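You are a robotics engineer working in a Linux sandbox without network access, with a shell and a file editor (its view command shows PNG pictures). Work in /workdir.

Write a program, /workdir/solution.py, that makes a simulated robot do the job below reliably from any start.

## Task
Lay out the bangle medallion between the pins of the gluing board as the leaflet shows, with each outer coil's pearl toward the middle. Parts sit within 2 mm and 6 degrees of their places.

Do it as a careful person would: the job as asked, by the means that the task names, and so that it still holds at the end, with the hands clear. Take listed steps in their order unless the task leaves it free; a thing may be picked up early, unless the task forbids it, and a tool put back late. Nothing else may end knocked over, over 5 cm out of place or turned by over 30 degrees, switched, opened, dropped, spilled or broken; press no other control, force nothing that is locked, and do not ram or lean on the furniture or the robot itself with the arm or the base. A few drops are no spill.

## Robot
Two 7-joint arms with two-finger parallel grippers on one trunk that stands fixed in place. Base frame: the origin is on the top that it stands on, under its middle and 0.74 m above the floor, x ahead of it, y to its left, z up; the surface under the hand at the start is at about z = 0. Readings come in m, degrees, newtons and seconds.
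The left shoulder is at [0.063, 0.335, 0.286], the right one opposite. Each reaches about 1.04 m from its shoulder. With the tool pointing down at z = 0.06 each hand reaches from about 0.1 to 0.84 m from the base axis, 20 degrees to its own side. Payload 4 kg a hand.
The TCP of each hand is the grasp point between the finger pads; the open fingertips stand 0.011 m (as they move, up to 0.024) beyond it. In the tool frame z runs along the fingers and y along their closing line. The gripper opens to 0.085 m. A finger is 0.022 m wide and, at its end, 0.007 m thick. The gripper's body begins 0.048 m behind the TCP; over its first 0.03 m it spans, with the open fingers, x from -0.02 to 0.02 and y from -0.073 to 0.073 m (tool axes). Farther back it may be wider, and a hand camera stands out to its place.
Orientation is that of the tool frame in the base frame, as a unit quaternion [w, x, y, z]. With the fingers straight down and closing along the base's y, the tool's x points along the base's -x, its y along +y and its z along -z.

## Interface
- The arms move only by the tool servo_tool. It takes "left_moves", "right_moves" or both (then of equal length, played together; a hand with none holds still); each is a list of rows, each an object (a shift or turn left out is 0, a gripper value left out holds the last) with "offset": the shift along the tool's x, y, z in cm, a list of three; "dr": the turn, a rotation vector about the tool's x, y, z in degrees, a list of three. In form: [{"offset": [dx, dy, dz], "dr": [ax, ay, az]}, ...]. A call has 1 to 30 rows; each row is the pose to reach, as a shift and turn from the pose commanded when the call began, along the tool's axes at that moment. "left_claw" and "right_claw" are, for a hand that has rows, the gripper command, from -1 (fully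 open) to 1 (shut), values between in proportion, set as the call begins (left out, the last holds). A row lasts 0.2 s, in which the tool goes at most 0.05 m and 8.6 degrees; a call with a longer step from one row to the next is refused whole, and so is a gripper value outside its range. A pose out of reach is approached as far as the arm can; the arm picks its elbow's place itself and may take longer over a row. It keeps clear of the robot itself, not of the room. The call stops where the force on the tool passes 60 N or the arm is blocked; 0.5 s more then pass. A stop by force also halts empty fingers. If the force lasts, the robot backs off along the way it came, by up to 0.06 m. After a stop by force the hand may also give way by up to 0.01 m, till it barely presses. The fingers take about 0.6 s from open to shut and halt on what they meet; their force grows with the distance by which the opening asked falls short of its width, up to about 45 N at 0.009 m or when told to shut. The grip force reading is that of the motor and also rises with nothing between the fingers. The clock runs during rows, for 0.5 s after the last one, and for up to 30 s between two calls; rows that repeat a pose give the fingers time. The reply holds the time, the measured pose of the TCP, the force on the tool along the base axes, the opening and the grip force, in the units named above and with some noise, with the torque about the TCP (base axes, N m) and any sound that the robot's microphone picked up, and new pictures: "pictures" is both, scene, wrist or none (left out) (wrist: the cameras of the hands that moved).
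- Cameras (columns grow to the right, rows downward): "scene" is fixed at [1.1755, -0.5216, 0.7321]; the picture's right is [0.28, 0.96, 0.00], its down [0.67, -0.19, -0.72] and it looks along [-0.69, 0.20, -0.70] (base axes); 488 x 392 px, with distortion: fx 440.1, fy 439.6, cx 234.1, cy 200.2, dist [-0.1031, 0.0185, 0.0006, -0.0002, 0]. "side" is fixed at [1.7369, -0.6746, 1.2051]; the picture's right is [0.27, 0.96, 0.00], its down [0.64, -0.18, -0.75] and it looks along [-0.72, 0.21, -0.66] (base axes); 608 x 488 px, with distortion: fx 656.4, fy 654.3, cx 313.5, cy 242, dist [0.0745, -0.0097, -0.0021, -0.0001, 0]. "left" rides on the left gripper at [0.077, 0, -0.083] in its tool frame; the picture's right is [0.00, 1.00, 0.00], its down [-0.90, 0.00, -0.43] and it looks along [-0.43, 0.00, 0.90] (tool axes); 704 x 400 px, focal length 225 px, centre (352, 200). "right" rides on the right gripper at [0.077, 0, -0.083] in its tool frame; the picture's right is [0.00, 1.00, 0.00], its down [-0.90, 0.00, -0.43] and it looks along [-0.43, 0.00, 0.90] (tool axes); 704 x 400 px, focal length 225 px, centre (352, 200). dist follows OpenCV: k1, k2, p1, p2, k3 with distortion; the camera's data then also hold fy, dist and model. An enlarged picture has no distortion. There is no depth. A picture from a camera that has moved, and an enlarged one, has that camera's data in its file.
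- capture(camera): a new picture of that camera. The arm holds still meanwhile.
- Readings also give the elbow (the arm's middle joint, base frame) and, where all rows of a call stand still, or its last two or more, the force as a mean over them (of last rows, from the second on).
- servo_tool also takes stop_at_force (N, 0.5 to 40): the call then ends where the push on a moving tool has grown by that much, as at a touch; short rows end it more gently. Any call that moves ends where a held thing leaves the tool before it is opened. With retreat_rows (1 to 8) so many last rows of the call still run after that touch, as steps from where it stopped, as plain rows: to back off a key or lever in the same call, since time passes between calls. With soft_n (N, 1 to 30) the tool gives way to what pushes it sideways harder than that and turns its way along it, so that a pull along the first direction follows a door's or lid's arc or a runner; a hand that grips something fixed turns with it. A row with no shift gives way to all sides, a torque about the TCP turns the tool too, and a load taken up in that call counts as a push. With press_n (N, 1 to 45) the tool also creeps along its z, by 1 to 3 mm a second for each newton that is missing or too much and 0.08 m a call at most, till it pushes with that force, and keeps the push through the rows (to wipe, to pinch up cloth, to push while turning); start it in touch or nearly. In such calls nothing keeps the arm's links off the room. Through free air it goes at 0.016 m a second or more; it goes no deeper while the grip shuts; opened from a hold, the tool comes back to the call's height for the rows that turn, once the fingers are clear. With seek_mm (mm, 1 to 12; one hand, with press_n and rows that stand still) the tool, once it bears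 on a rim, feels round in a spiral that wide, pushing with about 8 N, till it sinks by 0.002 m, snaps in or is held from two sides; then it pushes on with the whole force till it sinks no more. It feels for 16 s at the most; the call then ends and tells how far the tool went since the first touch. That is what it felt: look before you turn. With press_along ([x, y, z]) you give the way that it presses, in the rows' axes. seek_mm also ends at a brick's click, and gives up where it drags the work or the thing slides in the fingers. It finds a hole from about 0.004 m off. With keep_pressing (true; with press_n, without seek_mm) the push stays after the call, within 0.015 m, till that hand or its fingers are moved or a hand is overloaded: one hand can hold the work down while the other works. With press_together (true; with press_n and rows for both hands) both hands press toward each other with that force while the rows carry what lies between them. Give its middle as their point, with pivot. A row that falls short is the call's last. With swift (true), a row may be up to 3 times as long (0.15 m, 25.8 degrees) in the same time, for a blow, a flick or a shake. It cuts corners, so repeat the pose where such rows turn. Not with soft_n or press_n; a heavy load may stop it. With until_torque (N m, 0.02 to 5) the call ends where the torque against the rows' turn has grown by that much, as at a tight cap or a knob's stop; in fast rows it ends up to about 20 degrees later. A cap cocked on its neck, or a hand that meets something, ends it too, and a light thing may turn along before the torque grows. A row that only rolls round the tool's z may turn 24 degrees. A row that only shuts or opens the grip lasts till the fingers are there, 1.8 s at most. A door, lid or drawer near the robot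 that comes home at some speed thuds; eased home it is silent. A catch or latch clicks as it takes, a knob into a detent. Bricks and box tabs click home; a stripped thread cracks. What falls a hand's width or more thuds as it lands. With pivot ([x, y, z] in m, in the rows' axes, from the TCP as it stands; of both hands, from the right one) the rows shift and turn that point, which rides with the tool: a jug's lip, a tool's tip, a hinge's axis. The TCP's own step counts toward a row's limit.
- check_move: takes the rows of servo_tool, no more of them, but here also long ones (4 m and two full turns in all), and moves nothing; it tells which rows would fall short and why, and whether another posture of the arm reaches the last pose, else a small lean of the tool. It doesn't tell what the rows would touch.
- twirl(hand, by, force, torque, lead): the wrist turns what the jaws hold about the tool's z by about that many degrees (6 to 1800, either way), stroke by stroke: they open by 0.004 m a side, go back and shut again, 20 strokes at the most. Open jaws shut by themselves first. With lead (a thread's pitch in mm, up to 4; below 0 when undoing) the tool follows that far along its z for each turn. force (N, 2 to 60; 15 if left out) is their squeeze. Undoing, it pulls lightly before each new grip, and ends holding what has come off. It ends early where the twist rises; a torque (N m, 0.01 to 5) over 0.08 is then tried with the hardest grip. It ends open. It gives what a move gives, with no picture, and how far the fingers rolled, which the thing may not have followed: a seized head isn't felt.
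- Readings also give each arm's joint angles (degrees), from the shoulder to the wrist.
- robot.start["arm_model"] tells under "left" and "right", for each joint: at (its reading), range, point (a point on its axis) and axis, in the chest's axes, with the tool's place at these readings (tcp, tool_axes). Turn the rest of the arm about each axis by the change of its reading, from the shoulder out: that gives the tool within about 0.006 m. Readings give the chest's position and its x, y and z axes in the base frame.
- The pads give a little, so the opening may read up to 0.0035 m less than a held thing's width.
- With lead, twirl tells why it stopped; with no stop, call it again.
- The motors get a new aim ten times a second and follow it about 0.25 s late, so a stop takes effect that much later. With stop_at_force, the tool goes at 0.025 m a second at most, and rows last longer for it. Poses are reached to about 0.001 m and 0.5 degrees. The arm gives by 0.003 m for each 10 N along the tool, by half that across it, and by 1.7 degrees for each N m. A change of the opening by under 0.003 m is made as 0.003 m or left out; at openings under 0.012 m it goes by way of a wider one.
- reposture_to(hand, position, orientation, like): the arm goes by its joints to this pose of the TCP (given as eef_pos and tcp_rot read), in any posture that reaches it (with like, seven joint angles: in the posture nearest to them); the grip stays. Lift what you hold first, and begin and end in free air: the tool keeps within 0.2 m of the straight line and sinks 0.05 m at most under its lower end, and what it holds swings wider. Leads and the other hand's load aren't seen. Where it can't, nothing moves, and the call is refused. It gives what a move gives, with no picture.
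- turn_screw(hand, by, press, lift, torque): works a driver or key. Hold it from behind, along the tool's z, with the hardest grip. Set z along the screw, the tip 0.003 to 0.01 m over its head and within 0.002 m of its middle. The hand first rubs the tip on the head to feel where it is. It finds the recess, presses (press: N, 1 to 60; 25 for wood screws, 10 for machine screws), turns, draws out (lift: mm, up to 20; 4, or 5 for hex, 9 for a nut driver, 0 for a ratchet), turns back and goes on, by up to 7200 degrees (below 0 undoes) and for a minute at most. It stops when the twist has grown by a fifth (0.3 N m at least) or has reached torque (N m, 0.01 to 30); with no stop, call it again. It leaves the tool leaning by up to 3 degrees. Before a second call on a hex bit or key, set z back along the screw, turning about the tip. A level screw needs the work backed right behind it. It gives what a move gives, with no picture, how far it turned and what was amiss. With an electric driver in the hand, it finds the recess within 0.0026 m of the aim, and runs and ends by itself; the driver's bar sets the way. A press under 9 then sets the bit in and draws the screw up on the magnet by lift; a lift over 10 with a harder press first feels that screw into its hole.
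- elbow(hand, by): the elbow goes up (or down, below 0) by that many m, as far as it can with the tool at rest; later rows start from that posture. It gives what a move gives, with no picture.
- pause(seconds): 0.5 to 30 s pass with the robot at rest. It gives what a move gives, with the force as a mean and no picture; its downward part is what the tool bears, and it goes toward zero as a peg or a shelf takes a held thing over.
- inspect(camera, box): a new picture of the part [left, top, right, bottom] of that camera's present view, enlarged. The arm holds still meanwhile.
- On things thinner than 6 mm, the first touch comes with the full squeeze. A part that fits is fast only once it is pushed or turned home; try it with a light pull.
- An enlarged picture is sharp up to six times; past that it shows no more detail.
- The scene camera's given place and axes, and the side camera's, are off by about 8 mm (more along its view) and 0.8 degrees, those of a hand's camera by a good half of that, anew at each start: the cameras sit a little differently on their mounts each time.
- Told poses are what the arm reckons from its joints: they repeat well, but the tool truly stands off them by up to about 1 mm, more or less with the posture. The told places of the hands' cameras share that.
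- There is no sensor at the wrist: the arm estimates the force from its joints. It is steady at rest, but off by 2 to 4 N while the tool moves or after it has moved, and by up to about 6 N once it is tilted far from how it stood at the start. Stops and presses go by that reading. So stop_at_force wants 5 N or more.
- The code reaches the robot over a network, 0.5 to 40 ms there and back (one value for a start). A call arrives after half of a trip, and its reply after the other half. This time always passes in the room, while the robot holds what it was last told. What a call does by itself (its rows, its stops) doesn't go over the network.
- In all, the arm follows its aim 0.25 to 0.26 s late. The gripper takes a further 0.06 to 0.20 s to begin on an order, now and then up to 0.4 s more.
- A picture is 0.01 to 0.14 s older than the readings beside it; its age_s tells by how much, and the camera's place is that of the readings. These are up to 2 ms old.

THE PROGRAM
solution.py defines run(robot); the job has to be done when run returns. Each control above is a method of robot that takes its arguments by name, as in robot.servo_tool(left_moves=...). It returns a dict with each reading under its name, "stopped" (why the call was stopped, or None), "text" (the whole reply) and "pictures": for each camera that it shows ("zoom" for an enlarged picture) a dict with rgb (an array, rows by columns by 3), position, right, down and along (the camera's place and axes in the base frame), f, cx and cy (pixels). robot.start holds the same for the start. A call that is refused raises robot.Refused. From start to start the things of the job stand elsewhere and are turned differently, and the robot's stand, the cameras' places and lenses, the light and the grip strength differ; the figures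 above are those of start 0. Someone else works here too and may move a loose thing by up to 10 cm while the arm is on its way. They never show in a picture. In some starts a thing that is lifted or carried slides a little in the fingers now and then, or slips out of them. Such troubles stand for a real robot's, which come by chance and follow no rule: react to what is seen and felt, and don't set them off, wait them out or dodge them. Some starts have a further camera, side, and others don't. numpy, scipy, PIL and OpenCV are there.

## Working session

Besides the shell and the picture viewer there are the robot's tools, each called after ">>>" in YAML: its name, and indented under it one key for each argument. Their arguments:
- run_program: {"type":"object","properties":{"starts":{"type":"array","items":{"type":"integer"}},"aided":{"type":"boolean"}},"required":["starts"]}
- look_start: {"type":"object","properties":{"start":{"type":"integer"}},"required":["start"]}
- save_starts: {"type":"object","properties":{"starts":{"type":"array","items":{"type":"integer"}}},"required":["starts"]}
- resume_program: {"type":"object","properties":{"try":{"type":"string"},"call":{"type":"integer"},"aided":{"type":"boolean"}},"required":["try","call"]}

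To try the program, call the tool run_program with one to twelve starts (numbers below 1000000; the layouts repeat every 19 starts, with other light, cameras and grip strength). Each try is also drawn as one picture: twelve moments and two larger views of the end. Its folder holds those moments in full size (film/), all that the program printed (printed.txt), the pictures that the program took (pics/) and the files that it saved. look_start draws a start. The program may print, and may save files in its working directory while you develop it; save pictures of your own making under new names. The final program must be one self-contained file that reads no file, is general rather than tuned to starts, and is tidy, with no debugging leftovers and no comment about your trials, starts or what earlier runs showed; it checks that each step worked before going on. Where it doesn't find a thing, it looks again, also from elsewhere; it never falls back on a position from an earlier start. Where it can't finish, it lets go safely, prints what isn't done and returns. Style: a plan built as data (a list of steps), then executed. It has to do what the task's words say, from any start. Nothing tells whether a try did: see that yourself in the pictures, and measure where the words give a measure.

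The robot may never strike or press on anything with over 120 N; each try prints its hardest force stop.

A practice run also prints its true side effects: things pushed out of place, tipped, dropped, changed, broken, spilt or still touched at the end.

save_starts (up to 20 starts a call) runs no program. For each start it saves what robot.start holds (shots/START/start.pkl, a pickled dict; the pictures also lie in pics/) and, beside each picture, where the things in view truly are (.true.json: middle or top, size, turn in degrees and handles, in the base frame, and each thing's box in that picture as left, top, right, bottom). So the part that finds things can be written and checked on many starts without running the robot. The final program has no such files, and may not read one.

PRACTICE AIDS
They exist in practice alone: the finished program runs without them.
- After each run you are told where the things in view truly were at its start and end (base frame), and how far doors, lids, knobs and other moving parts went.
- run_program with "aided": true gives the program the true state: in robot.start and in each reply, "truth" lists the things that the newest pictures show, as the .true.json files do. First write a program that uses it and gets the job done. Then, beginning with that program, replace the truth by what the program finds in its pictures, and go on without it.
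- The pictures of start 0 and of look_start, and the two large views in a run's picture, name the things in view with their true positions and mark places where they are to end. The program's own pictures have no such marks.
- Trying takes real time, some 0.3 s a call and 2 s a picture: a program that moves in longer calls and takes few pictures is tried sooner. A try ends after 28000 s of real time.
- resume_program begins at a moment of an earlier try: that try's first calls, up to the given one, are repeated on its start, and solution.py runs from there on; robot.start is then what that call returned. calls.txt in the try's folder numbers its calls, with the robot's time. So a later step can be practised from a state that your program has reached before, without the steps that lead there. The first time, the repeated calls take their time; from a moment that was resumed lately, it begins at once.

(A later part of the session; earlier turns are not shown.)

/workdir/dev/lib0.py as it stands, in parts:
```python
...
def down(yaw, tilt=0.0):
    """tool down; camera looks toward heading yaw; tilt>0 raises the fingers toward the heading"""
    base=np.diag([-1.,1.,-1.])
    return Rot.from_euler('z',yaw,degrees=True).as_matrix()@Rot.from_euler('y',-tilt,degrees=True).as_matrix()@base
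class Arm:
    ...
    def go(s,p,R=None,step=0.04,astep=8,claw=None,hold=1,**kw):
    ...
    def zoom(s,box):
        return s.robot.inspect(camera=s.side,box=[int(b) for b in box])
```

View /workdir/dev/a.png

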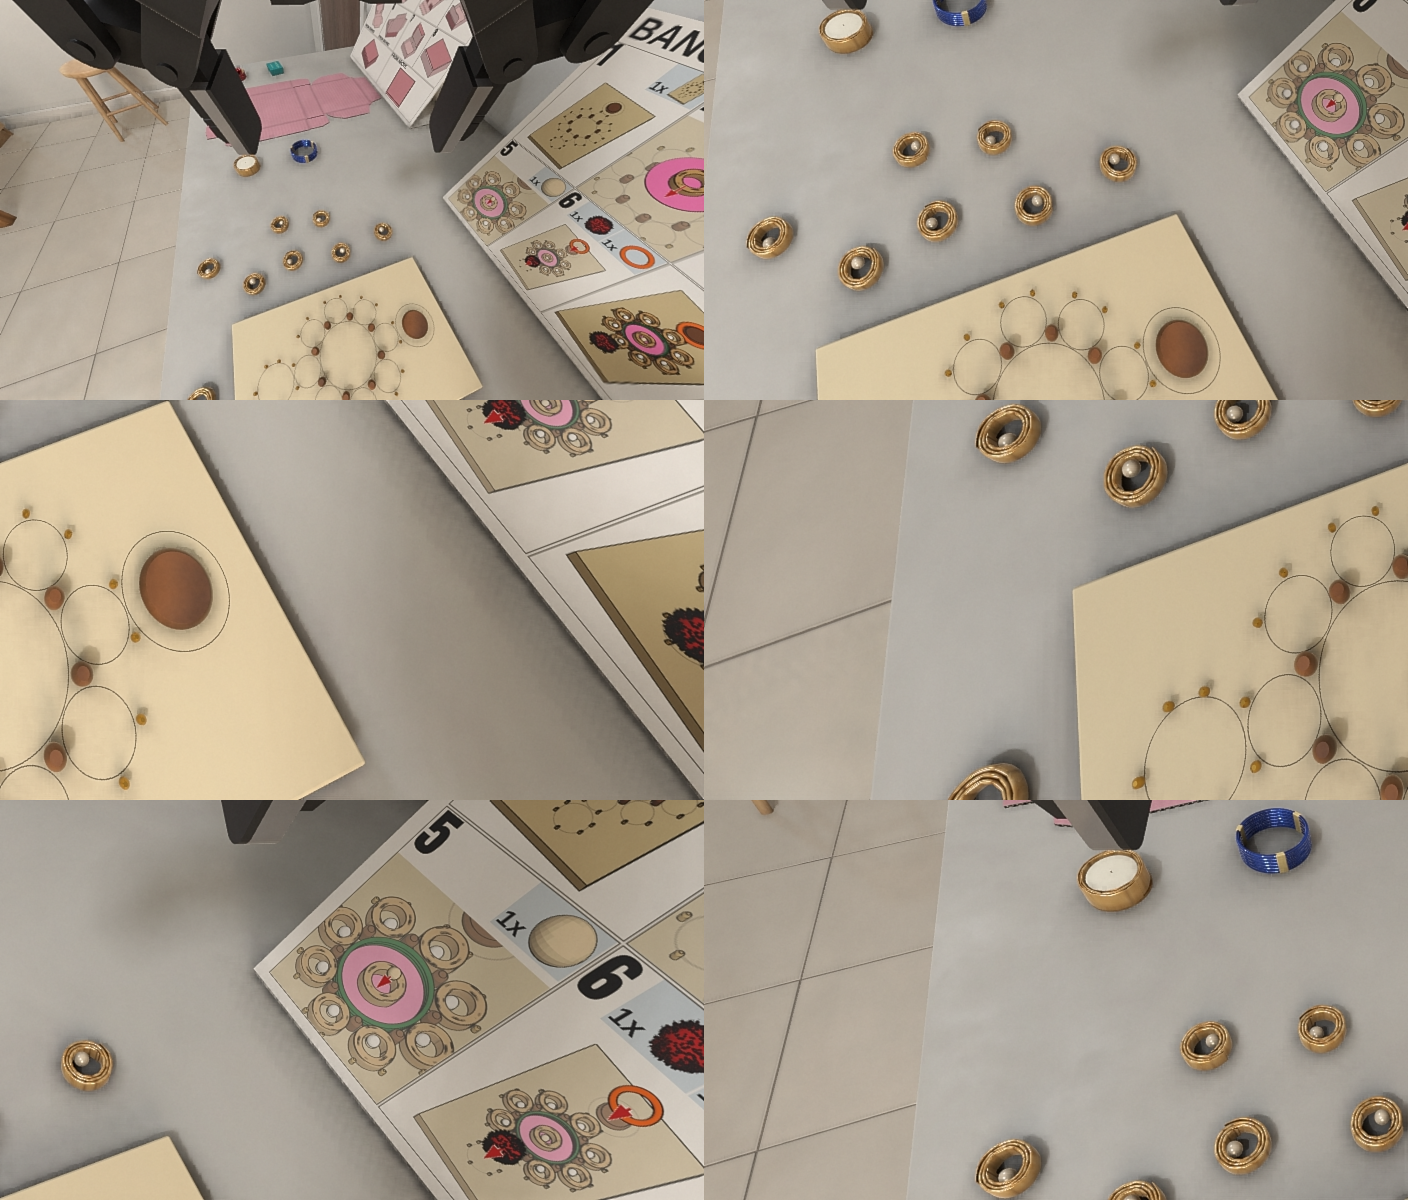

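View /workdir/dev/b.png

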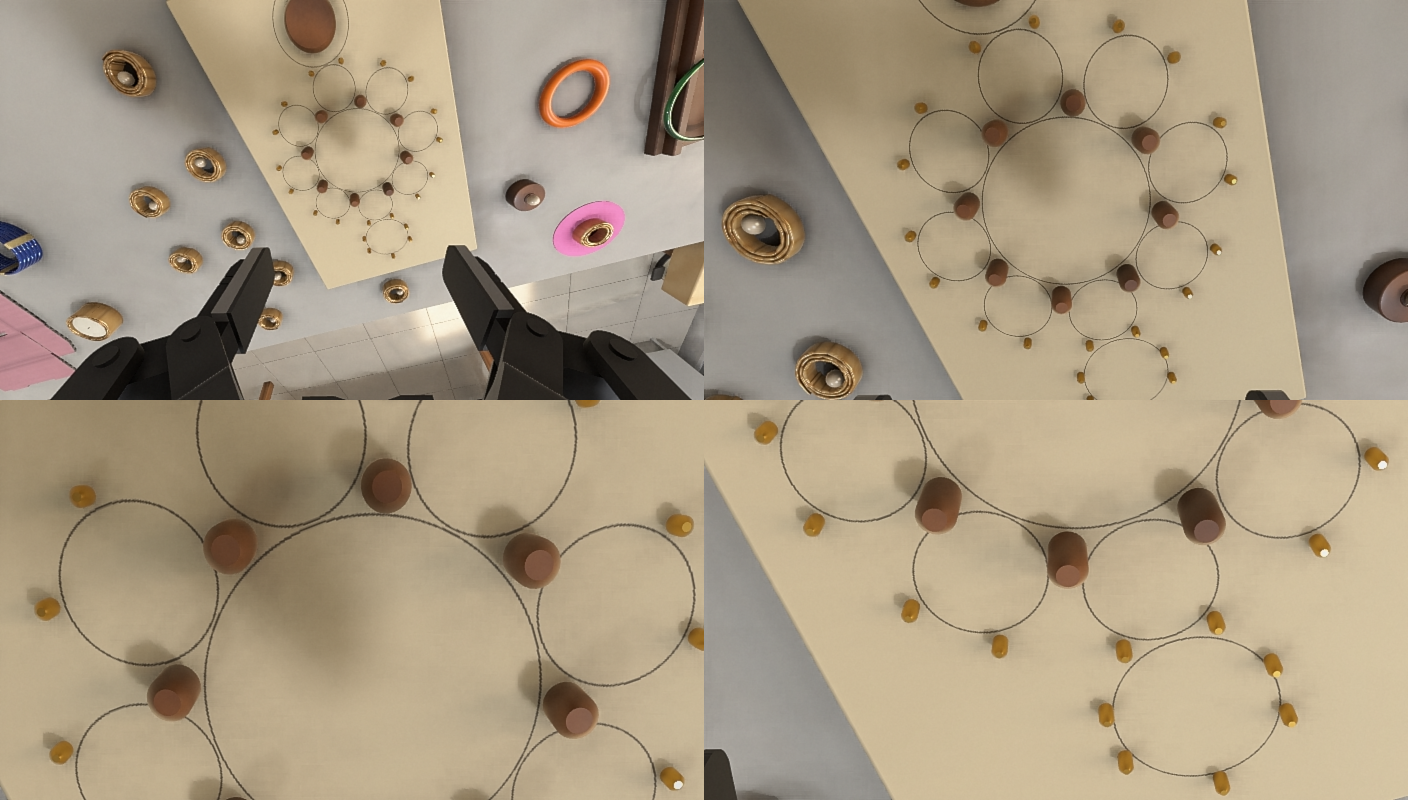

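```bash
cd /workdir; cat dev/lib0.py > solution.py; cat >> solution.py <<'E'
def run(robot):
    a=Arm(robot,'right')
    a.go([0.46,-0.47,0.33],down(-45))
    R=Rot.from_rotvec(np.array([1,-1,0])/2**.5*-45,degrees=True).as_matrix()@down(-45,-20)
    print(R)
    r=a.go([0.42,-0.50,0.26],R,pictures='wrist')
    print(r['text'])
    for y in (20,140,260):
        for x in (100,310):
            a.zoom([x,y,x+246,y+140])
E
```

```text
(no output)
```

>>> run_program:
  starts: [1]

```text
start 1: the program ran to its end; ended at 5 s after 8 calls; force stops 0; side effects: none; picture: runs/004_start1/film.png
truly, at the start (base frame, m): pink centre piece middle [0.471, -0.198, 0.006], turned -44.0 degrees; pearl coil middle [0.626, -0.338, 0.005], turned -53.0 degrees; pearl coil middle [0.658, -0.469, 0.005], turned 154.0 degrees; pearl coil middle [0.626, -0.521, 0.005], turned -130.0 degrees; pearl coil middle [0.735, -0.457, 0.005], turned -51.0 degrees; pearl coil middle [0.564, -0.565, 0.005], turned 78.0 degrees; pearl coil middle [0.624, -0.606, 0.005], turned -108.0 degrees; pearl coil middle [0.518, -0.627, 0.005], turned 147.0 degrees; pearl coil middle [0.682, -0.566, 0.005], turned 64.0 degrees; thin bangle middle [0.347, -0.234, 0.018], turned 138.0 degrees; thin bangle middle [0.281, -0.306, 0.018], turned 138.0 degrees; thin bangle middle [0.215, -0.379, 0.018], turned 138.0 degrees; hanging ring middle [0.387, -0.317, 0.004], turned 105.0 degrees; tight pompom middle [0.304, -0.405, 0.017], turned -93.0 degrees; medallion leaflet middle [0.223, -0.666, 0.133], turned 137.0 degrees; gluing board middle [0.497, -0.451, 0.016], turned 135.0 degrees
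truly, at the end (base frame, m): pink centre piece middle [0.471, -0.198, 0.006], turned -44.0 degrees; pearl coil middle [0.626, -0.338, 0.005], turned -53.0 degrees; pearl coil middle [0.658, -0.469, 0.005], turned 154.0 degrees; pearl coil middle [0.626, -0.521, 0.005], turned -130.0 degrees; pearl coil middle [0.735, -0.457, 0.005], turned -51.0 degrees; pearl coil middle [0.564, -0.565, 0.005], turned 78.0 degrees; pearl coil middle [0.624, -0.606, 0.005], turned -108.0 degrees; pearl coil middle [0.518, -0.627, 0.005], turned 147.0 degrees; pearl coil middle [0.682, -0.566, 0.005], turned 64.0 degrees; thin bangle middle [0.347, -0.234, 0.018], turned 138.0 degrees; thin bangle middle [0.281, -0.306, 0.018], turned 138.0 degrees; thin bangle middle [0.215, -0.379, 0.018], turned 138.0 degrees; hanging ring middle [0.387, -0.317, 0.004], turned 105.0 degrees; tight pompom middle [0.304, -0.405, 0.017], turned -93.0 degrees; gluing board middle [0.497, -0.451, 0.016], turned 135.0 degrees; medallion leaflet middle [0.223, -0.666, 0.133], turned 137.0 degrees
[[-0.49345295  0.5        -0.71169107]
 [ 0.8354731   0.5        -0.22800155]
 [ 0.24184476 -0.70710678 -0.66446302]]
time: 4.5
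left_eef_pos: [0.3741, -0.0382, 0.3355]
left_tcp_rot: [0.0, 0.0, 1.0, 0.0]
left_wrist_force: [0.0, 0.1, -0.1]
left_moment: [-0.02, 0.02, -0.01]
left_opening: 0.0853
left_gripper_force: 0.1
left_joint angles: [50.0, 23.9, 1.0, 70.7, -0.4, 85.4, 130.9]
left_elbow: [0.174, 0.2031, 0.6702]
right_eef_pos: [0.4199, -0.5005, 0.2599]
right_tcp_rot: [-0.292, 0.41, 0.815, -0.286]
right_wrist_force: [0.4, 2.2, 1.9]
right_moment: [-0.46, 0.18, 0.31]
right_opening: 0.0853
right_gripper_force: 0.2
right_joint angles: [21.1, 66.0, 84.5, 68.8, -19.2, 110.9, -175.4]
right_elbow: [0.4249, -0.2008, 0.451]
right joints allow a turn about the tool's z of: [10.0, -360.0]
chest position: [0.0001, 0.0, 0.2858]
chest axes: [[1.0, 0.0, 0.0], [0.0, 1.0, 0.0], [0.0, 0.0, 1.0]]
```

```bash
cd /workdir; cat > dev/rect.py <<'E'
import cv2,numpy as np,json,glob
d='runs/004_start1/pics/'
fs=sorted(glob.glob(d+'*_right.png'))[-1:]+sorted(glob.glob(d+'*_zoom.png'))
c0=json.load(open(fs[0][:-3]+'json'))
al=np.array([-0.682,-0.731,-0.62]);al/=np.linalg.norm(al)
rt=np.cross(al,[0,0,1]);rt/=np.linalg.norm(rt);dn=np.cross(al,rt)
Rv=np.array([rt,dn,al]);f=1300;W,H=1800,1500
Kv=np.array([[f,0,W/2],[0,f,H/2-100],[0,0,1]])
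out=np.zeros((H,W,3),np.uint8)
for fn in fs:
    c=json.load(open(fn[:-3]+'json'));im=cv2.imread(fn)
    K=np.array([[c['f'],0,c['cx']],[0,c['f'],c['cy']],[0,0,1]]);R=np.array([c['right'],c['down'],c['along']])
    Hm=Kv@Rv@R.T@np.linalg.inv(K)
    w=cv2.warpPerspective(im,Hm,(W,H),flags=cv2.INTER_CUBIC);m=cv2.warpPerspective(np.ones(im.shape[:2],np.uint8),Hm,(W,H),flags=cv2.INTER_NEAREST)
    m=cv2.erode(m,np.ones((7,7)))>0
    out[m]=w[m]
cv2.imwrite('dev/leaflet.png',out)
E
python3 dev/rect.py
```

```text
(no output)
```

View /workdir/dev/leaflet.png

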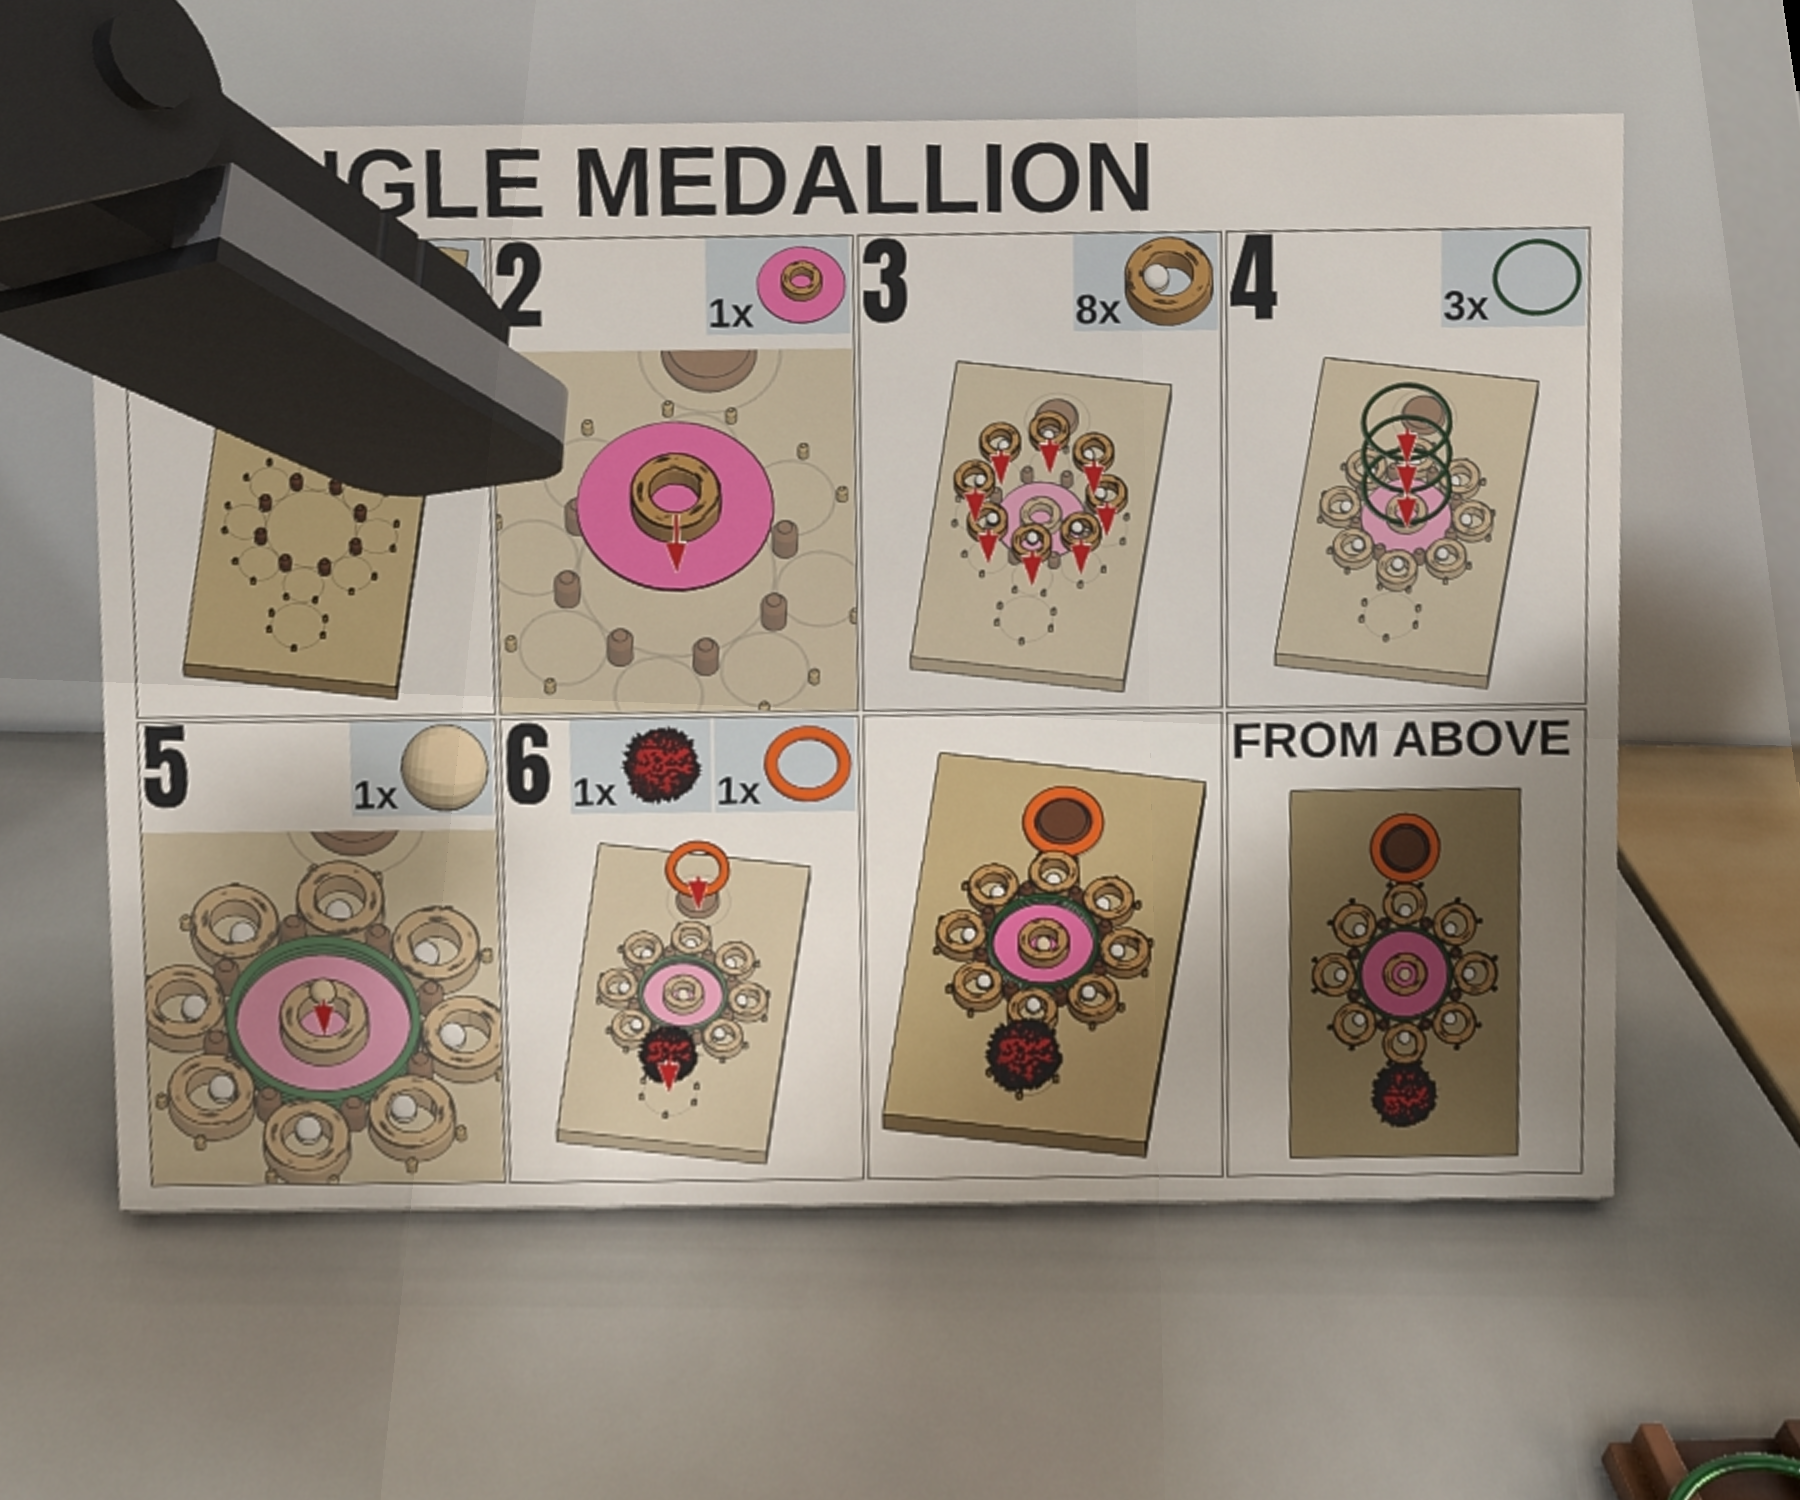

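```bash
cd /workdir
cat > dev/lib0.py <<'E'
import numpy as np, cv2, json, pickle, time
from scipy.spatial.transform import Rotation as Rot

def quat_R(q): return Rot.from_quat([q[1],q[2],q[3],q[0]]).as_matrix()
def Rz(a): return Rot.from_euler('z',a,degrees=True).as_matrix()
def down(yaw, tilt=0.0, roll=0.0):
    """tool down; camera looks toward heading yaw; tilt>0 raises the fingers toward the heading"""
    base=np.diag([-1.,1.,-1.])
    return Rz(yaw)@Rot.from_euler('y',-tilt,degrees=True).as_matrix()@Rot.from_euler('x',roll,degrees=True).as_matrix()@base
CAM=np.array([0.077,0,-0.083])
LOG=[]
class Arm:
    def __init__(s,robot,side):
        s.robot,s.side=robot,side
        s.last=robot.start
    def meas(s): return np.array(s.last[s.side+'_eef_pos'],float), quat_R(s.last[s.side+'_tcp_rot'])
    def note(s,tag):
        LOG.append(dict(tag=tag,**{k:v for k,v in s.last.items() if k!='arm_model'}))
    def go(s,p,R=None,step=0.04,astep=8,claw=None,hold=1,**kw):
        p=np.array(p,float); p0,R0=s.meas(); R=R0 if R is None else R
        while True:
            p0,R0=s.meas()
            d=R0.T@(p-p0); rv=Rot.from_matrix(R0.T@R).as_rotvec(degrees=True)
            n=int(max(1,np.ceil(np.linalg.norm(d)/step),np.ceil(np.linalg.norm(rv)/astep)))
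            m=min(n,30-hold)
            rows=[{"offset":(d*100*k/n).tolist(),"dr":(rv*k/n).tolist()} for k in range(1,m+1)]
            rows+=[rows[-1]]*hold
            a={s.side+'_moves':rows}
            if claw is not None: a[s.side+'_claw']=claw
            t=time.time()
            s.last=s.robot.servo_tool(**a,**kw)
            if s.last['stopped'] or m==n:
                p1,R1=s.meas()
                print('go',np.round(p,4),'err',np.round((p1-p)*1e3,1),np.round(Rot.from_matrix(R1@R.T).as_rotvec(degrees=True),1),'q',np.round(s.last[s.side+'_joint angles']).astype(int),'F',s.last[s.side+'_wrist_force'],'op',s.last[s.side+'_opening'],s.last[s.side+'_gripper_force'],s.last['stopped'] or '','%.1f'%(time.time()-t))
                return s.last
    def look_from(s,cam,R,**kw): return s.go(np.array(cam)-R@CAM,R,**kw)
    def pix(s,X):
        p,R=s.meas(); v=R.T@(np.array(X)-p)-CAM
        al=np.array([-0.43,0,0.903]); dn=np.array([-0.903,0,-0.43])
        return np.array([352+224.6*v[1]/(v@al),200+224.6*(v@dn)/(v@al)])
    def zoom_at(s,X,z,tag):
        u,v=s.pix(X); w,h=704/z,400/z
        u=np.clip(u,w/2,704-w/2); v=np.clip(v,h/2,400-h/2)
        s.last=s.robot.inspect(camera=s.side,box=[int(round(b)) for b in (u-w/2,v-h/2,u+w/2,v+h/2)]); s.note(tag)
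def dump(): pickle.dump(LOG,open('log.pkl','wb'))
E
cat dev/lib0.py > solution.py; cat >> solution.py <<'E'
def run(robot):
    l=Arm(robot,'left'); l.go([0.27,0.13,0.33])
    a=Arm(robot,'right')
    B=np.array([0.497,-0.451,0.018]); u=np.array([-.707,-.707,0])
    a.go([0.50,-0.45,0.30],down(50))
    for yaw in (50,135,225,290):
        R=down(yaw)
        a.look_from(B+[0,0,0.22],R,hold=2)
        a.zoom_at(B,2,f'board{yaw}')
        a.look_from(B+[0,0,0.15],R,hold=2)
        a.zoom_at(B,2,f'boardlow{yaw}')
        if yaw in(135,):
            for k in (-0.085,-0.04,0,0.04,0.09): a.zoom_at(B+k*u,5,f'det{k}')
    for yaw,t,r in ((225,-25,0),(180,20,0),(135,0,25),(135,0,-25)):
        R=down(yaw,t,r)
        a.go(B+[0,0,0.10],R,hold=2)
        a.zoom_at(B,2,f'tilt{yaw}_{t}_{r}')
    for yaw in (135,225):
        R=down(yaw)
        a.go(B+[0,0,0.05],R,hold=2)
        a.zoom_at(B,3,f'obl{yaw}')
    for c in (-1,-0.7,-0.4,0,0.3,0.7,1,-1):
        a.go(B+[0,0,0.05],R,hold=5,claw=c)
        a.zoom_at(a.meas()[0]-[0,0,0.01],2.5,f'fing{c}')
    dump()
E
```

```text
(no output)
```

>>> run_program:
  starts: [1]
  aided: true

```text
start 1: the program crashed; ended at 6 s after 4 calls; force stops 0; side effects: none; picture: runs/005_start1/film.png
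truly, at the start (base frame, m): pink centre piece middle [0.471, -0.198, 0.006], turned -44.0 degrees; pearl coil middle [0.626, -0.338, 0.005], turned -53.0 degrees; pearl coil middle [0.658, -0.469, 0.005], turned 154.0 degrees; pearl coil middle [0.626, -0.521, 0.005], turned -130.0 degrees; pearl coil middle [0.735, -0.457, 0.005], turned -51.0 degrees; pearl coil middle [0.564, -0.565, 0.005], turned 78.0 degrees; pearl coil middle [0.624, -0.606, 0.005], turned -108.0 degrees; pearl coil middle [0.518, -0.627, 0.005], turned 147.0 degrees; pearl coil middle [0.682, -0.566, 0.005], turned 64.0 degrees; thin bangle middle [0.347, -0.234, 0.018], turned 138.0 degrees; thin bangle middle [0.281, -0.306, 0.018], turned 138.0 degrees; thin bangle middle [0.215, -0.379, 0.018], turned 138.0 degrees; hanging ring middle [0.387, -0.317, 0.004], turned 105.0 degrees; tight pompom middle [0.304, -0.405, 0.017], turned -93.0 degrees; medallion leaflet middle [0.223, -0.666, 0.133], turned 137.0 degrees; gluing board middle [0.497, -0.451, 0.016], turned 135.0 degrees
truly, at the end (base frame, m): pink centre piece middle [0.471, -0.198, 0.006], turned -44.0 degrees; pearl coil middle [0.626, -0.338, 0.005], turned -53.0 degrees; pearl coil middle [0.658, -0.469, 0.005], turned 154.0 degrees; pearl coil middle [0.626, -0.521, 0.005], turned -130.0 degrees; pearl coil middle [0.735, -0.457, 0.005], turned -51.0 degrees; pearl coil middle [0.564, -0.565, 0.005], turned 78.0 degrees; pearl coil middle [0.624, -0.606, 0.005], turned -108.0 degrees; pearl coil middle [0.518, -0.627, 0.005], turned 147.0 degrees; pearl coil middle [0.682, -0.566, 0.005], turned 64.0 degrees; thin bangle middle [0.347, -0.234, 0.018], turned 138.0 degrees; thin bangle middle [0.281, -0.306,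 0.018], turned 138.0 degrees; thin bangle middle [0.215, -0.379, 0.018], turned 138.0 degrees; loose pearl middle [0.468, -0.291, 0.017], turned 144.0 degrees; hanging ring middle [0.387, -0.317, 0.004], turned 105.0 degrees; tight pompom middle [0.304, -0.405, 0.017], turned -93.0 degrees; gluing board middle [0.497, -0.451, 0.016], turned 135.0 degrees
go [0.27 0.13 0.33] err [-0.1  0.1  0.1] [-0.1  0.   0.1] q [ 44  -2   0 105   0  78 137] F [0.2, 1.2, -0.4] op 0.0853 0.0  0.5
go [ 0.5  -0.45  0.3 ] err [-0.4 -0.2 -0.6] [-0.   0.1  0.1] q [  -6   21   14   82   -5   77 -110] F [-0.7, 0.4, 0.8] op 0.0853 0.2  0.5
go [ 0.5465 -0.392   0.155 ] err [-0.1  0.1  0.5] [-0.   0.1  0.1] q [   1   33   13   91   -8   57 -116] F [-0.5, 0.2, -0.2] op 0.0853 0.0  0.5
Traceback (most recent call last):
  File "solution.py", line 55, in run
    a.look_from(B+[0,0,0.15],R,hold=2)
    ~~~~~~~~~~~^^^^^^^^^^^^^^^^^^^^^^^
  File "solution.py", line 36, in look_from
    def look_from(s,cam,R,**kw): return s.go(np.array(cam)-R@CAM,R,**kw)
                                        ~~~~^^^^^^^^^^^^^^^^^^^^^^^^^^^^
  File "solution.py", line 20, in go
    p=np.array(p,float); p0,R0=s.meas(); R=R0 if R is None else R
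                               ~~~~~~^^
  File "solution.py", line 16, in meas
    def meas(s): return np.array(s.last[s.side+'_eef_pos'],float), quat_R(s.last[s.side+'_tcp_rot'])
                                 ~~~~~~^^^^^^^^^^^^^^^^^^^
KeyError: 'right_eef_pos'
```

```bash
ls /workdir/runs/*005*
```

```text
calls.txt
film
film.png
pics
printed.txt
solution.py
```

```bash
cd /workdir; for f in dev/lib0.py solution.py; do sed -i 's/s.last=s.robot.inspect(camera=s.side,box=\(.*\)); s.note(tag)/s.last={**s.last,**s.robot.inspect(camera=s.side,box=\1)}; s.note(tag)/' $f; done; grep -n inspect solution.py
```

```text
44:        s.last={**s.last,**s.robot.inspect(camera=s.side,box=[int(round(b)) for b in (u-w/2,v-h/2,u+w/2,v+h/2)])}; s.note(tag)
```

>>> run_program:
  starts: [1]

```text
start 1: the program ran to its end; ended at 51 s after 51 calls; force stops 0; side effects: none; picture: runs/006_start1/film.png
truly, at the start (base frame, m): pink centre piece middle [0.471, -0.198, 0.006], turned -44.0 degrees; pearl coil middle [0.626, -0.338, 0.005], turned -53.0 degrees; pearl coil middle [0.658, -0.469, 0.005], turned 154.0 degrees; pearl coil middle [0.626, -0.521, 0.005], turned -130.0 degrees; pearl coil middle [0.735, -0.457, 0.005], turned -51.0 degrees; pearl coil middle [0.564, -0.565, 0.005], turned 78.0 degrees; pearl coil middle [0.624, -0.606, 0.005], turned -108.0 degrees; pearl coil middle [0.518, -0.627, 0.005], turned 147.0 degrees; pearl coil middle [0.682, -0.566, 0.005], turned 64.0 degrees; thin bangle middle [0.347, -0.234, 0.018], turned 138.0 degrees; thin bangle middle [0.281, -0.306, 0.018], turned 138.0 degrees; thin bangle middle [0.215, -0.379, 0.018], turned 138.0 degrees; hanging ring middle [0.387, -0.317, 0.004], turned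 105.0 degrees; tight pompom middle [0.304, -0.405, 0.017], turned -93.0 degrees; medallion leaflet middle [0.223, -0.666, 0.133], turned 137.0 degrees; gluing board middle [0.497, -0.451, 0.016], turned 135.0 degrees
truly, at the end (base frame, m): pink centre piece middle [0.471, -0.198, 0.006], turned -44.0 degrees; pearl coil middle [0.626, -0.338, 0.005], turned -53.0 degrees; pearl coil middle [0.658, -0.469, 0.005], turned 154.0 degrees; pearl coil middle [0.626, -0.521, 0.005], turned -130.0 degrees; pearl coil middle [0.735, -0.457, 0.005], turned -51.0 degrees; pearl coil middle [0.564, -0.565, 0.005], turned 78.0 degrees; pearl coil middle [0.624, -0.606, 0.005], turned -108.0 degrees; pearl coil middle [0.518, -0.627, 0.005], turned 147.0 degrees; pearl coil middle [0.682, -0.566, 0.005], turned 64.0 degrees; thin bangle middle [0.347, -0.234, 0.018], turned 138.0 degrees; thin bangle middle [0.281, -0.306, 0.018], turned 138.0 degrees; thin bangle middle [0.215, -0.379, 0.018], turned 138.0 degrees; loose pearl middle [0.468, -0.291, 0.017], turned 144.0 degrees; hanging ring middle [0.387, -0.317, 0.004], turned 105.0 degrees; tight pompom middle [0.304, -0.405, 0.017], turned -93.0 degrees; gluing board middle [0.497, -0.451, 0.016], turned 135.0 degrees
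] op 0.0853 0.1  0.8
go [ 0.4426 -0.3966  0.085 ] err [-0.6  0.2 -0.2] [-0.1  0.  -0.2] q [-18  30 -11 115   9  36 -44] F [-1.5, 0.9, 1.7] op 0.0853 0.0  0.4
go [ 0.4426 -0.5054  0.155 ] err [ 0.8 -1.1 -0.4] [-0.1  0.2  0.3] q [-51  31 -38 103  24  54  48] F [-1.8, 1.6, 0.5] op 0.0853 0.0  0.9
go [ 0.4426 -0.5054  0.085 ] err [-0.2  0.9 -0.7] [ 0.4  0.2 -0.1] q [-48  38 -34 108  30  43  42] F [-0.5, 0.7, 0.4] op 0.0853 0.0  0.4
go [ 0.5233 -0.5234  0.155 ] err [-0.1  0.1  0.7] [-0.3 -0.2 -0. ] q [-52  46 -53  87  39  67 101] F [-0.3, 1.1, 0.1] op 0.0853 0.0  0.7
go [ 0.5233 -0.5234  0.085 ] err [-0.2 -0.1  0.4] [-0.   0.2 -0.2] q [-50  51 -49  91  43  59  98] F [-1.5, 1.4, 0.1] op 0.0853 0.0  0.4
go [ 0.497 -0.451  0.118] err [-0.1 -0.4  0.3] [ 0.2 -0.   0.2] q [-66  42 -51 110  15  32  59] F [0.8, 0.0, -0.1] op 0.0853 0.0  0.8
go [ 0.497 -0.451  0.118] err [ 0.   0.4 -0.1] [-0.1  0.  -0.1] q [-22  46 -17  79  15  77   2] F [1.2, 1.5, 0.8] op 0.0853 0.0  0.7
go [ 0.497 -0.451  0.118] err [ 0.  -0.4  0.2] [ 0.1 -0.2  0.1] q [ -3  42   0  86  20  69 -52] F [-1.7, -1.1, 1.5] op 0.0853 0.1  0.6
go [ 0.497 -0.451  0.118] err [ 0.   0.3 -0.4] [-0.1  0.1  0.2] q [-53  35 -30 111 -14  32  -5] F [-0.3, 0.5, 0.6] op 0.0853 0.1  0.7
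go [ 0.497 -0.451  0.068] err [0.2 0.5 0.1] [-0.  -0.1 -0.5] q [-19  37  -5 103   4  39 -34] F [1.1, -0.4, 0.4] op 0.0853 0.0  0.5
go [ 0.497 -0.451  0.068] err [-0.1 -0.9  0. ] [0. 0. 0.] q [-35  41 -30 103  28  44  36] F [1.5, 0.5, 1.1] op 0.0853 0.1  1.0
go [ 0.497 -0.451  0.068] err [-0.5  0.7  0.3] [0. 0. 0.] q [-35  41 -30 103  28  43  36] F [2.3, -0.1, 0.9] op 0.0853 0.2  0.4
go [ 0.497 -0.451  0.068] err [ 0.4  0.  -0.8] [0. 0. 0.] q [-35  41 -29 103  28  43  36] F [1.1, 0.1, 1.0] op 0.072 0.1  0.5
go [ 0.497 -0.451  0.068] err [0.1 0.2 0.6] [0. 0. 0.] q [-35  41 -30 103  28  44  36] F [0.8, 0.0, 1.9] op 0.0605 0.0  0.4
go [ 0.497 -0.451  0.068] err [-0.3 -1.  -0.6] [0. 0. 0.] q [-35  41 -29 103  28  43  36] F [0.4, 1.2, 2.3] op 0.042 0.0  0.6
go [ 0.497 -0.451  0.068] err [0.2 0.2 0.3] [0. 0. 0.] q [-35  41 -30 103  28  43  36] F [-0.2, 1.2, 1.5] op 0.03 0.1  0.4
go [ 0.497 -0.451  0.068] err [0.2 0.2 0.2] [0. 0. 0.] q [-35  41 -30 103  28  43  36] F [-0.2, 1.3, 1.6] op 0.0132 0.0  0.4
go [ 0.497 -0.451  0.068] err [0.2 0.2 0.2] [0. 0. 0.] q [-35  41 -30 103  28  43  36] F [-0.2, 1.3, 1.5] op 0.0 20.8  0.5
go [ 0.497 -0.451  0.068] err [0.2 0.2 0.1] [0. 0. 0.] q [-35  41 -29 103  28  43  36] F [-0.2, 1.2, 1.5] op 0.0853 0.0  0.6
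```

```bash
ls /workdir/runs/*006*
```

```text
calls.txt
film
film.png
log.pkl
pics
printed.txt
solution.py
```

```bash
cd /workdir; cat > dev/ut.py <<'E'
import pickle,cv2,numpy as np,glob,json
def load(n):
    return pickle.load(open(glob.glob(f'/workdir/runs/{n:03d}_*/log.pkl')[0],'rb'))
def sheet(ims,fn,cols=2,labels=None,size=None,bgr=False):
    ims=[np.ascontiguousarray(i if bgr or i.ndim==2 else i[...,::-1]) for i in ims]
    ims=[cv2.cvtColor(i,cv2.COLOR_GRAY2BGR) if i.ndim==2 else i for i in ims]
    size=size or ims[0].shape[1::-1]
    ims=[cv2.resize(i,size,interpolation=cv2.INTER_AREA) if i.shape[1::-1]!=tuple(size) else i.copy() for i in ims]
    if labels:
        for i,l in zip(ims,labels): cv2.putText(i,str(l),(4,16),0,0.5,(255,0,0),1,cv2.LINE_AA)
    while len(ims)%cols: ims.append(np.zeros_like(ims[0]))
    cv2.imwrite('/workdir/dev/'+fn,np.vstack([np.hstack(ims[k:k+cols]) for k in range(0,len(ims),cols)]))
E
cd dev; python3 -c "
from ut import *
L=load(6);print([l['tag'] for l in L])
D={l['tag']:l['pictures']['zoom'] for l in L}
t=['boardlow135','tilt135_0_25','det-0.085','det0.09','det0.04','obl135','fing0.3','fing1']
sheet([D[k]['rgb'] for k in t],'a.png',2,t)
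print({k:v for k,v in D['det0'].items() if k!='rgb'})
"
```

```text
['board50', 'boardlow50', 'board135', 'boardlow135', 'det-0.085', 'det-0.04', 'det0', 'det0.04', 'det0.09', 'board225', 'boardlow225', 'board290', 'boardlow290', 'tilt225_-25_0', 'tilt180_20_0', 'tilt135_0_25', 'tilt135_0_-25', 'obl135', 'obl225', 'fing-1', 'fing-0.7', 'fing-0.4', 'fing0', 'fing0.3', 'fing0.7', 'fing1', 'fing-1']
{'position': array([ 0.4966, -0.45  ,  0.1674]), 'right': array([-0.7097, -0.7045,  0.0022]), 'down': array([-0.6356,  0.6415,  0.4297]), 'along': array([-0.3041,  0.3036, -0.9029]), 'f': 1123.1, 'cx': 357.0, 'cy': 740.0, 'age_s': 0.102}
```

View /workdir/dev/a.png

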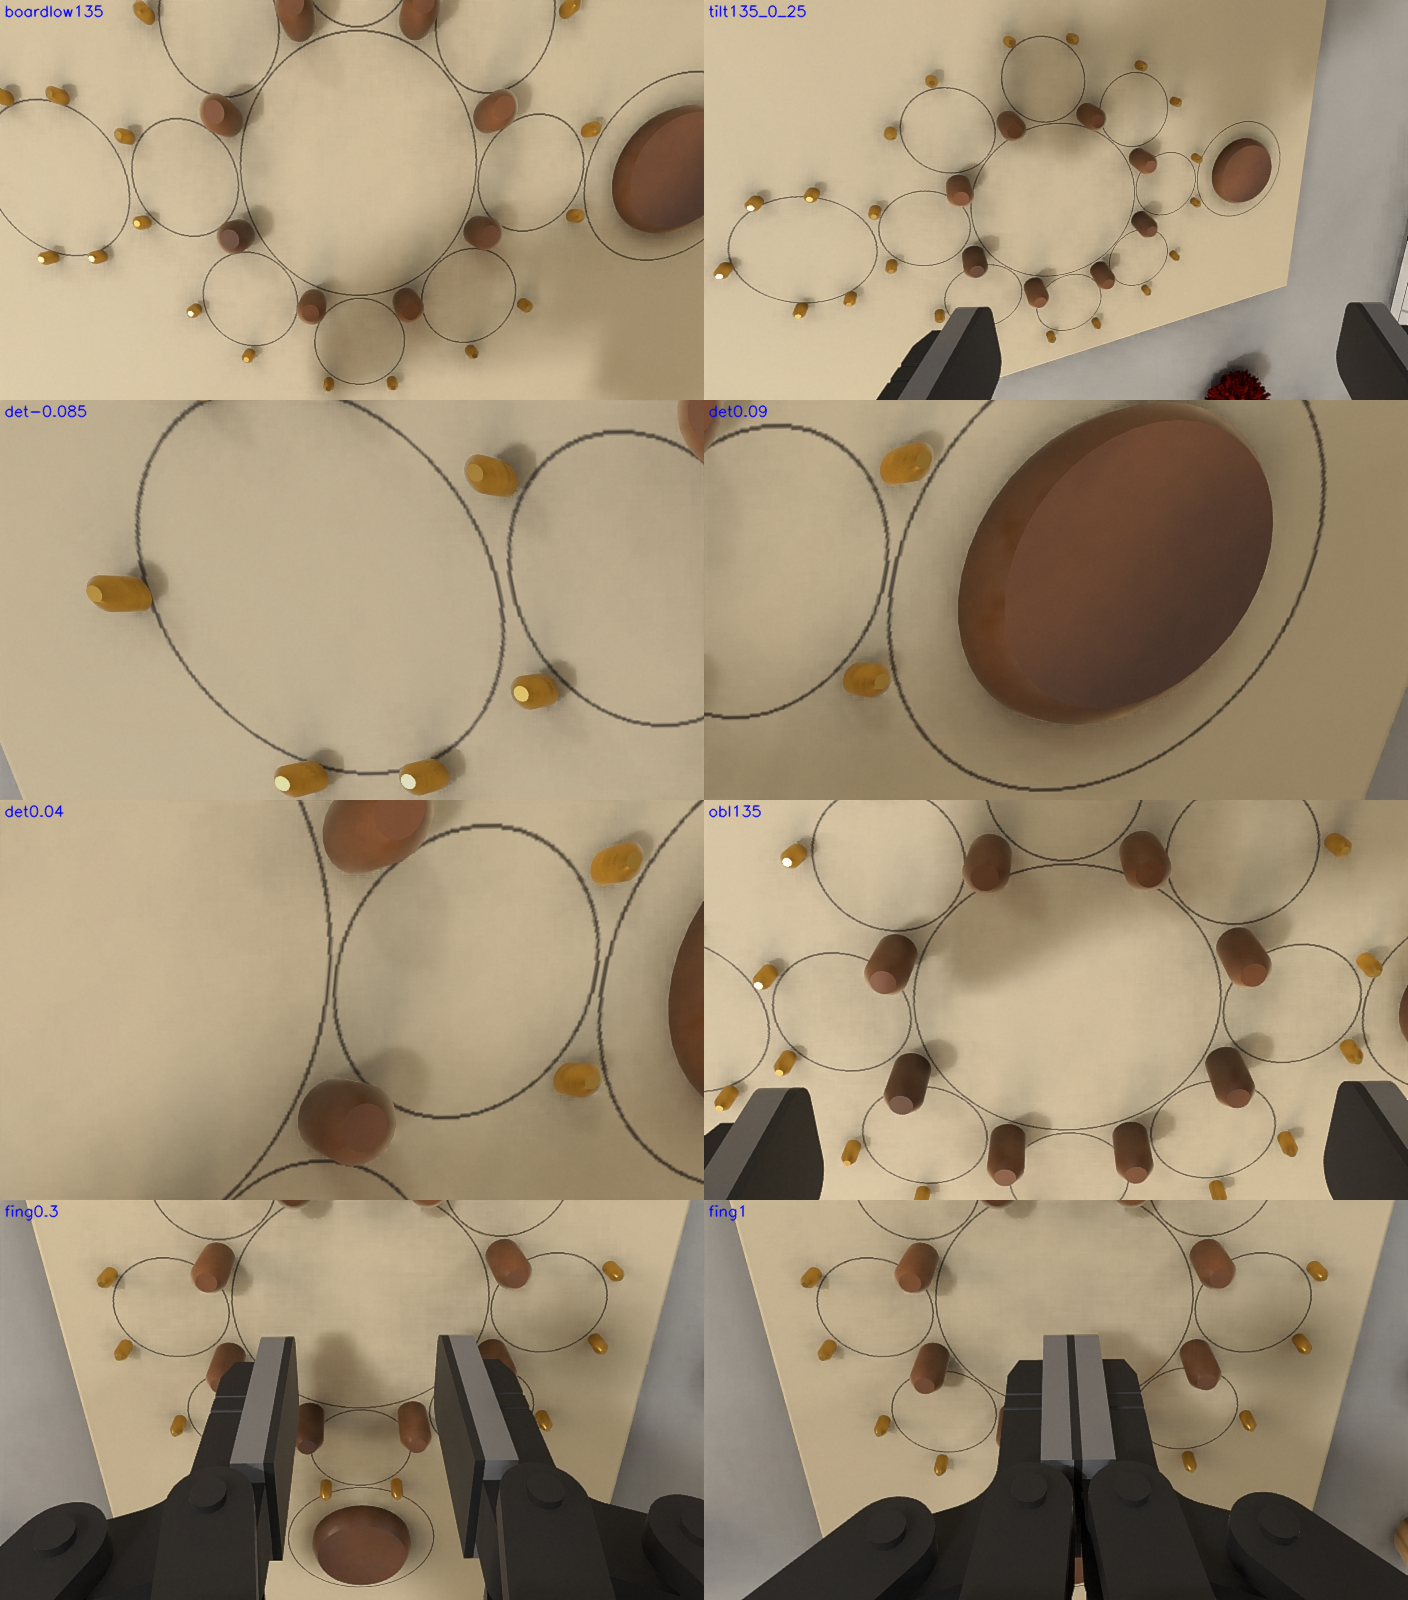

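```bash
cd /workdir/dev; cat >> ut.py <<'E'
def camKR(c):
    return np.array([[c['f'],0,c['cx']],[0,c.get('fy',c['f']),c['cy']],[0,0,1.]]),np.array([c['right'],c['down'],c['along']],float),np.array(c['position'],float)
def ortho(c,centre,yaw,half,res,z):
    K,R,p=camKR(c); a=np.radians(yaw); u=np.array([np.cos(a),np.sin(a),0]); v=np.array([np.sin(a),-np.cos(a),0])
    o=np.array([centre[0],centre[1],z])-u*half[0]-v*half[1]
    H=K@R@np.c_[u*res,v*res,o-p]
    return cv2.warpPerspective(c['rgb'],H,(int(2*half[0]/res),int(2*half[1]/res)),flags=cv2.INTER_LINEAR|cv2.WARP_INVERSE_MAP)
E
python3 -c "
from ut import *
L=load(6)
D={l['tag']:l['pictures']['zoom'] for l in L}
t=['board135','board225','board50','board290']
sheet([ortho(D[k],(0.497,-0.451),225,(0.14,0.09),0.0004,0.018) for k in t],'a.png',2,t)
"
```

```text
(no output)
```

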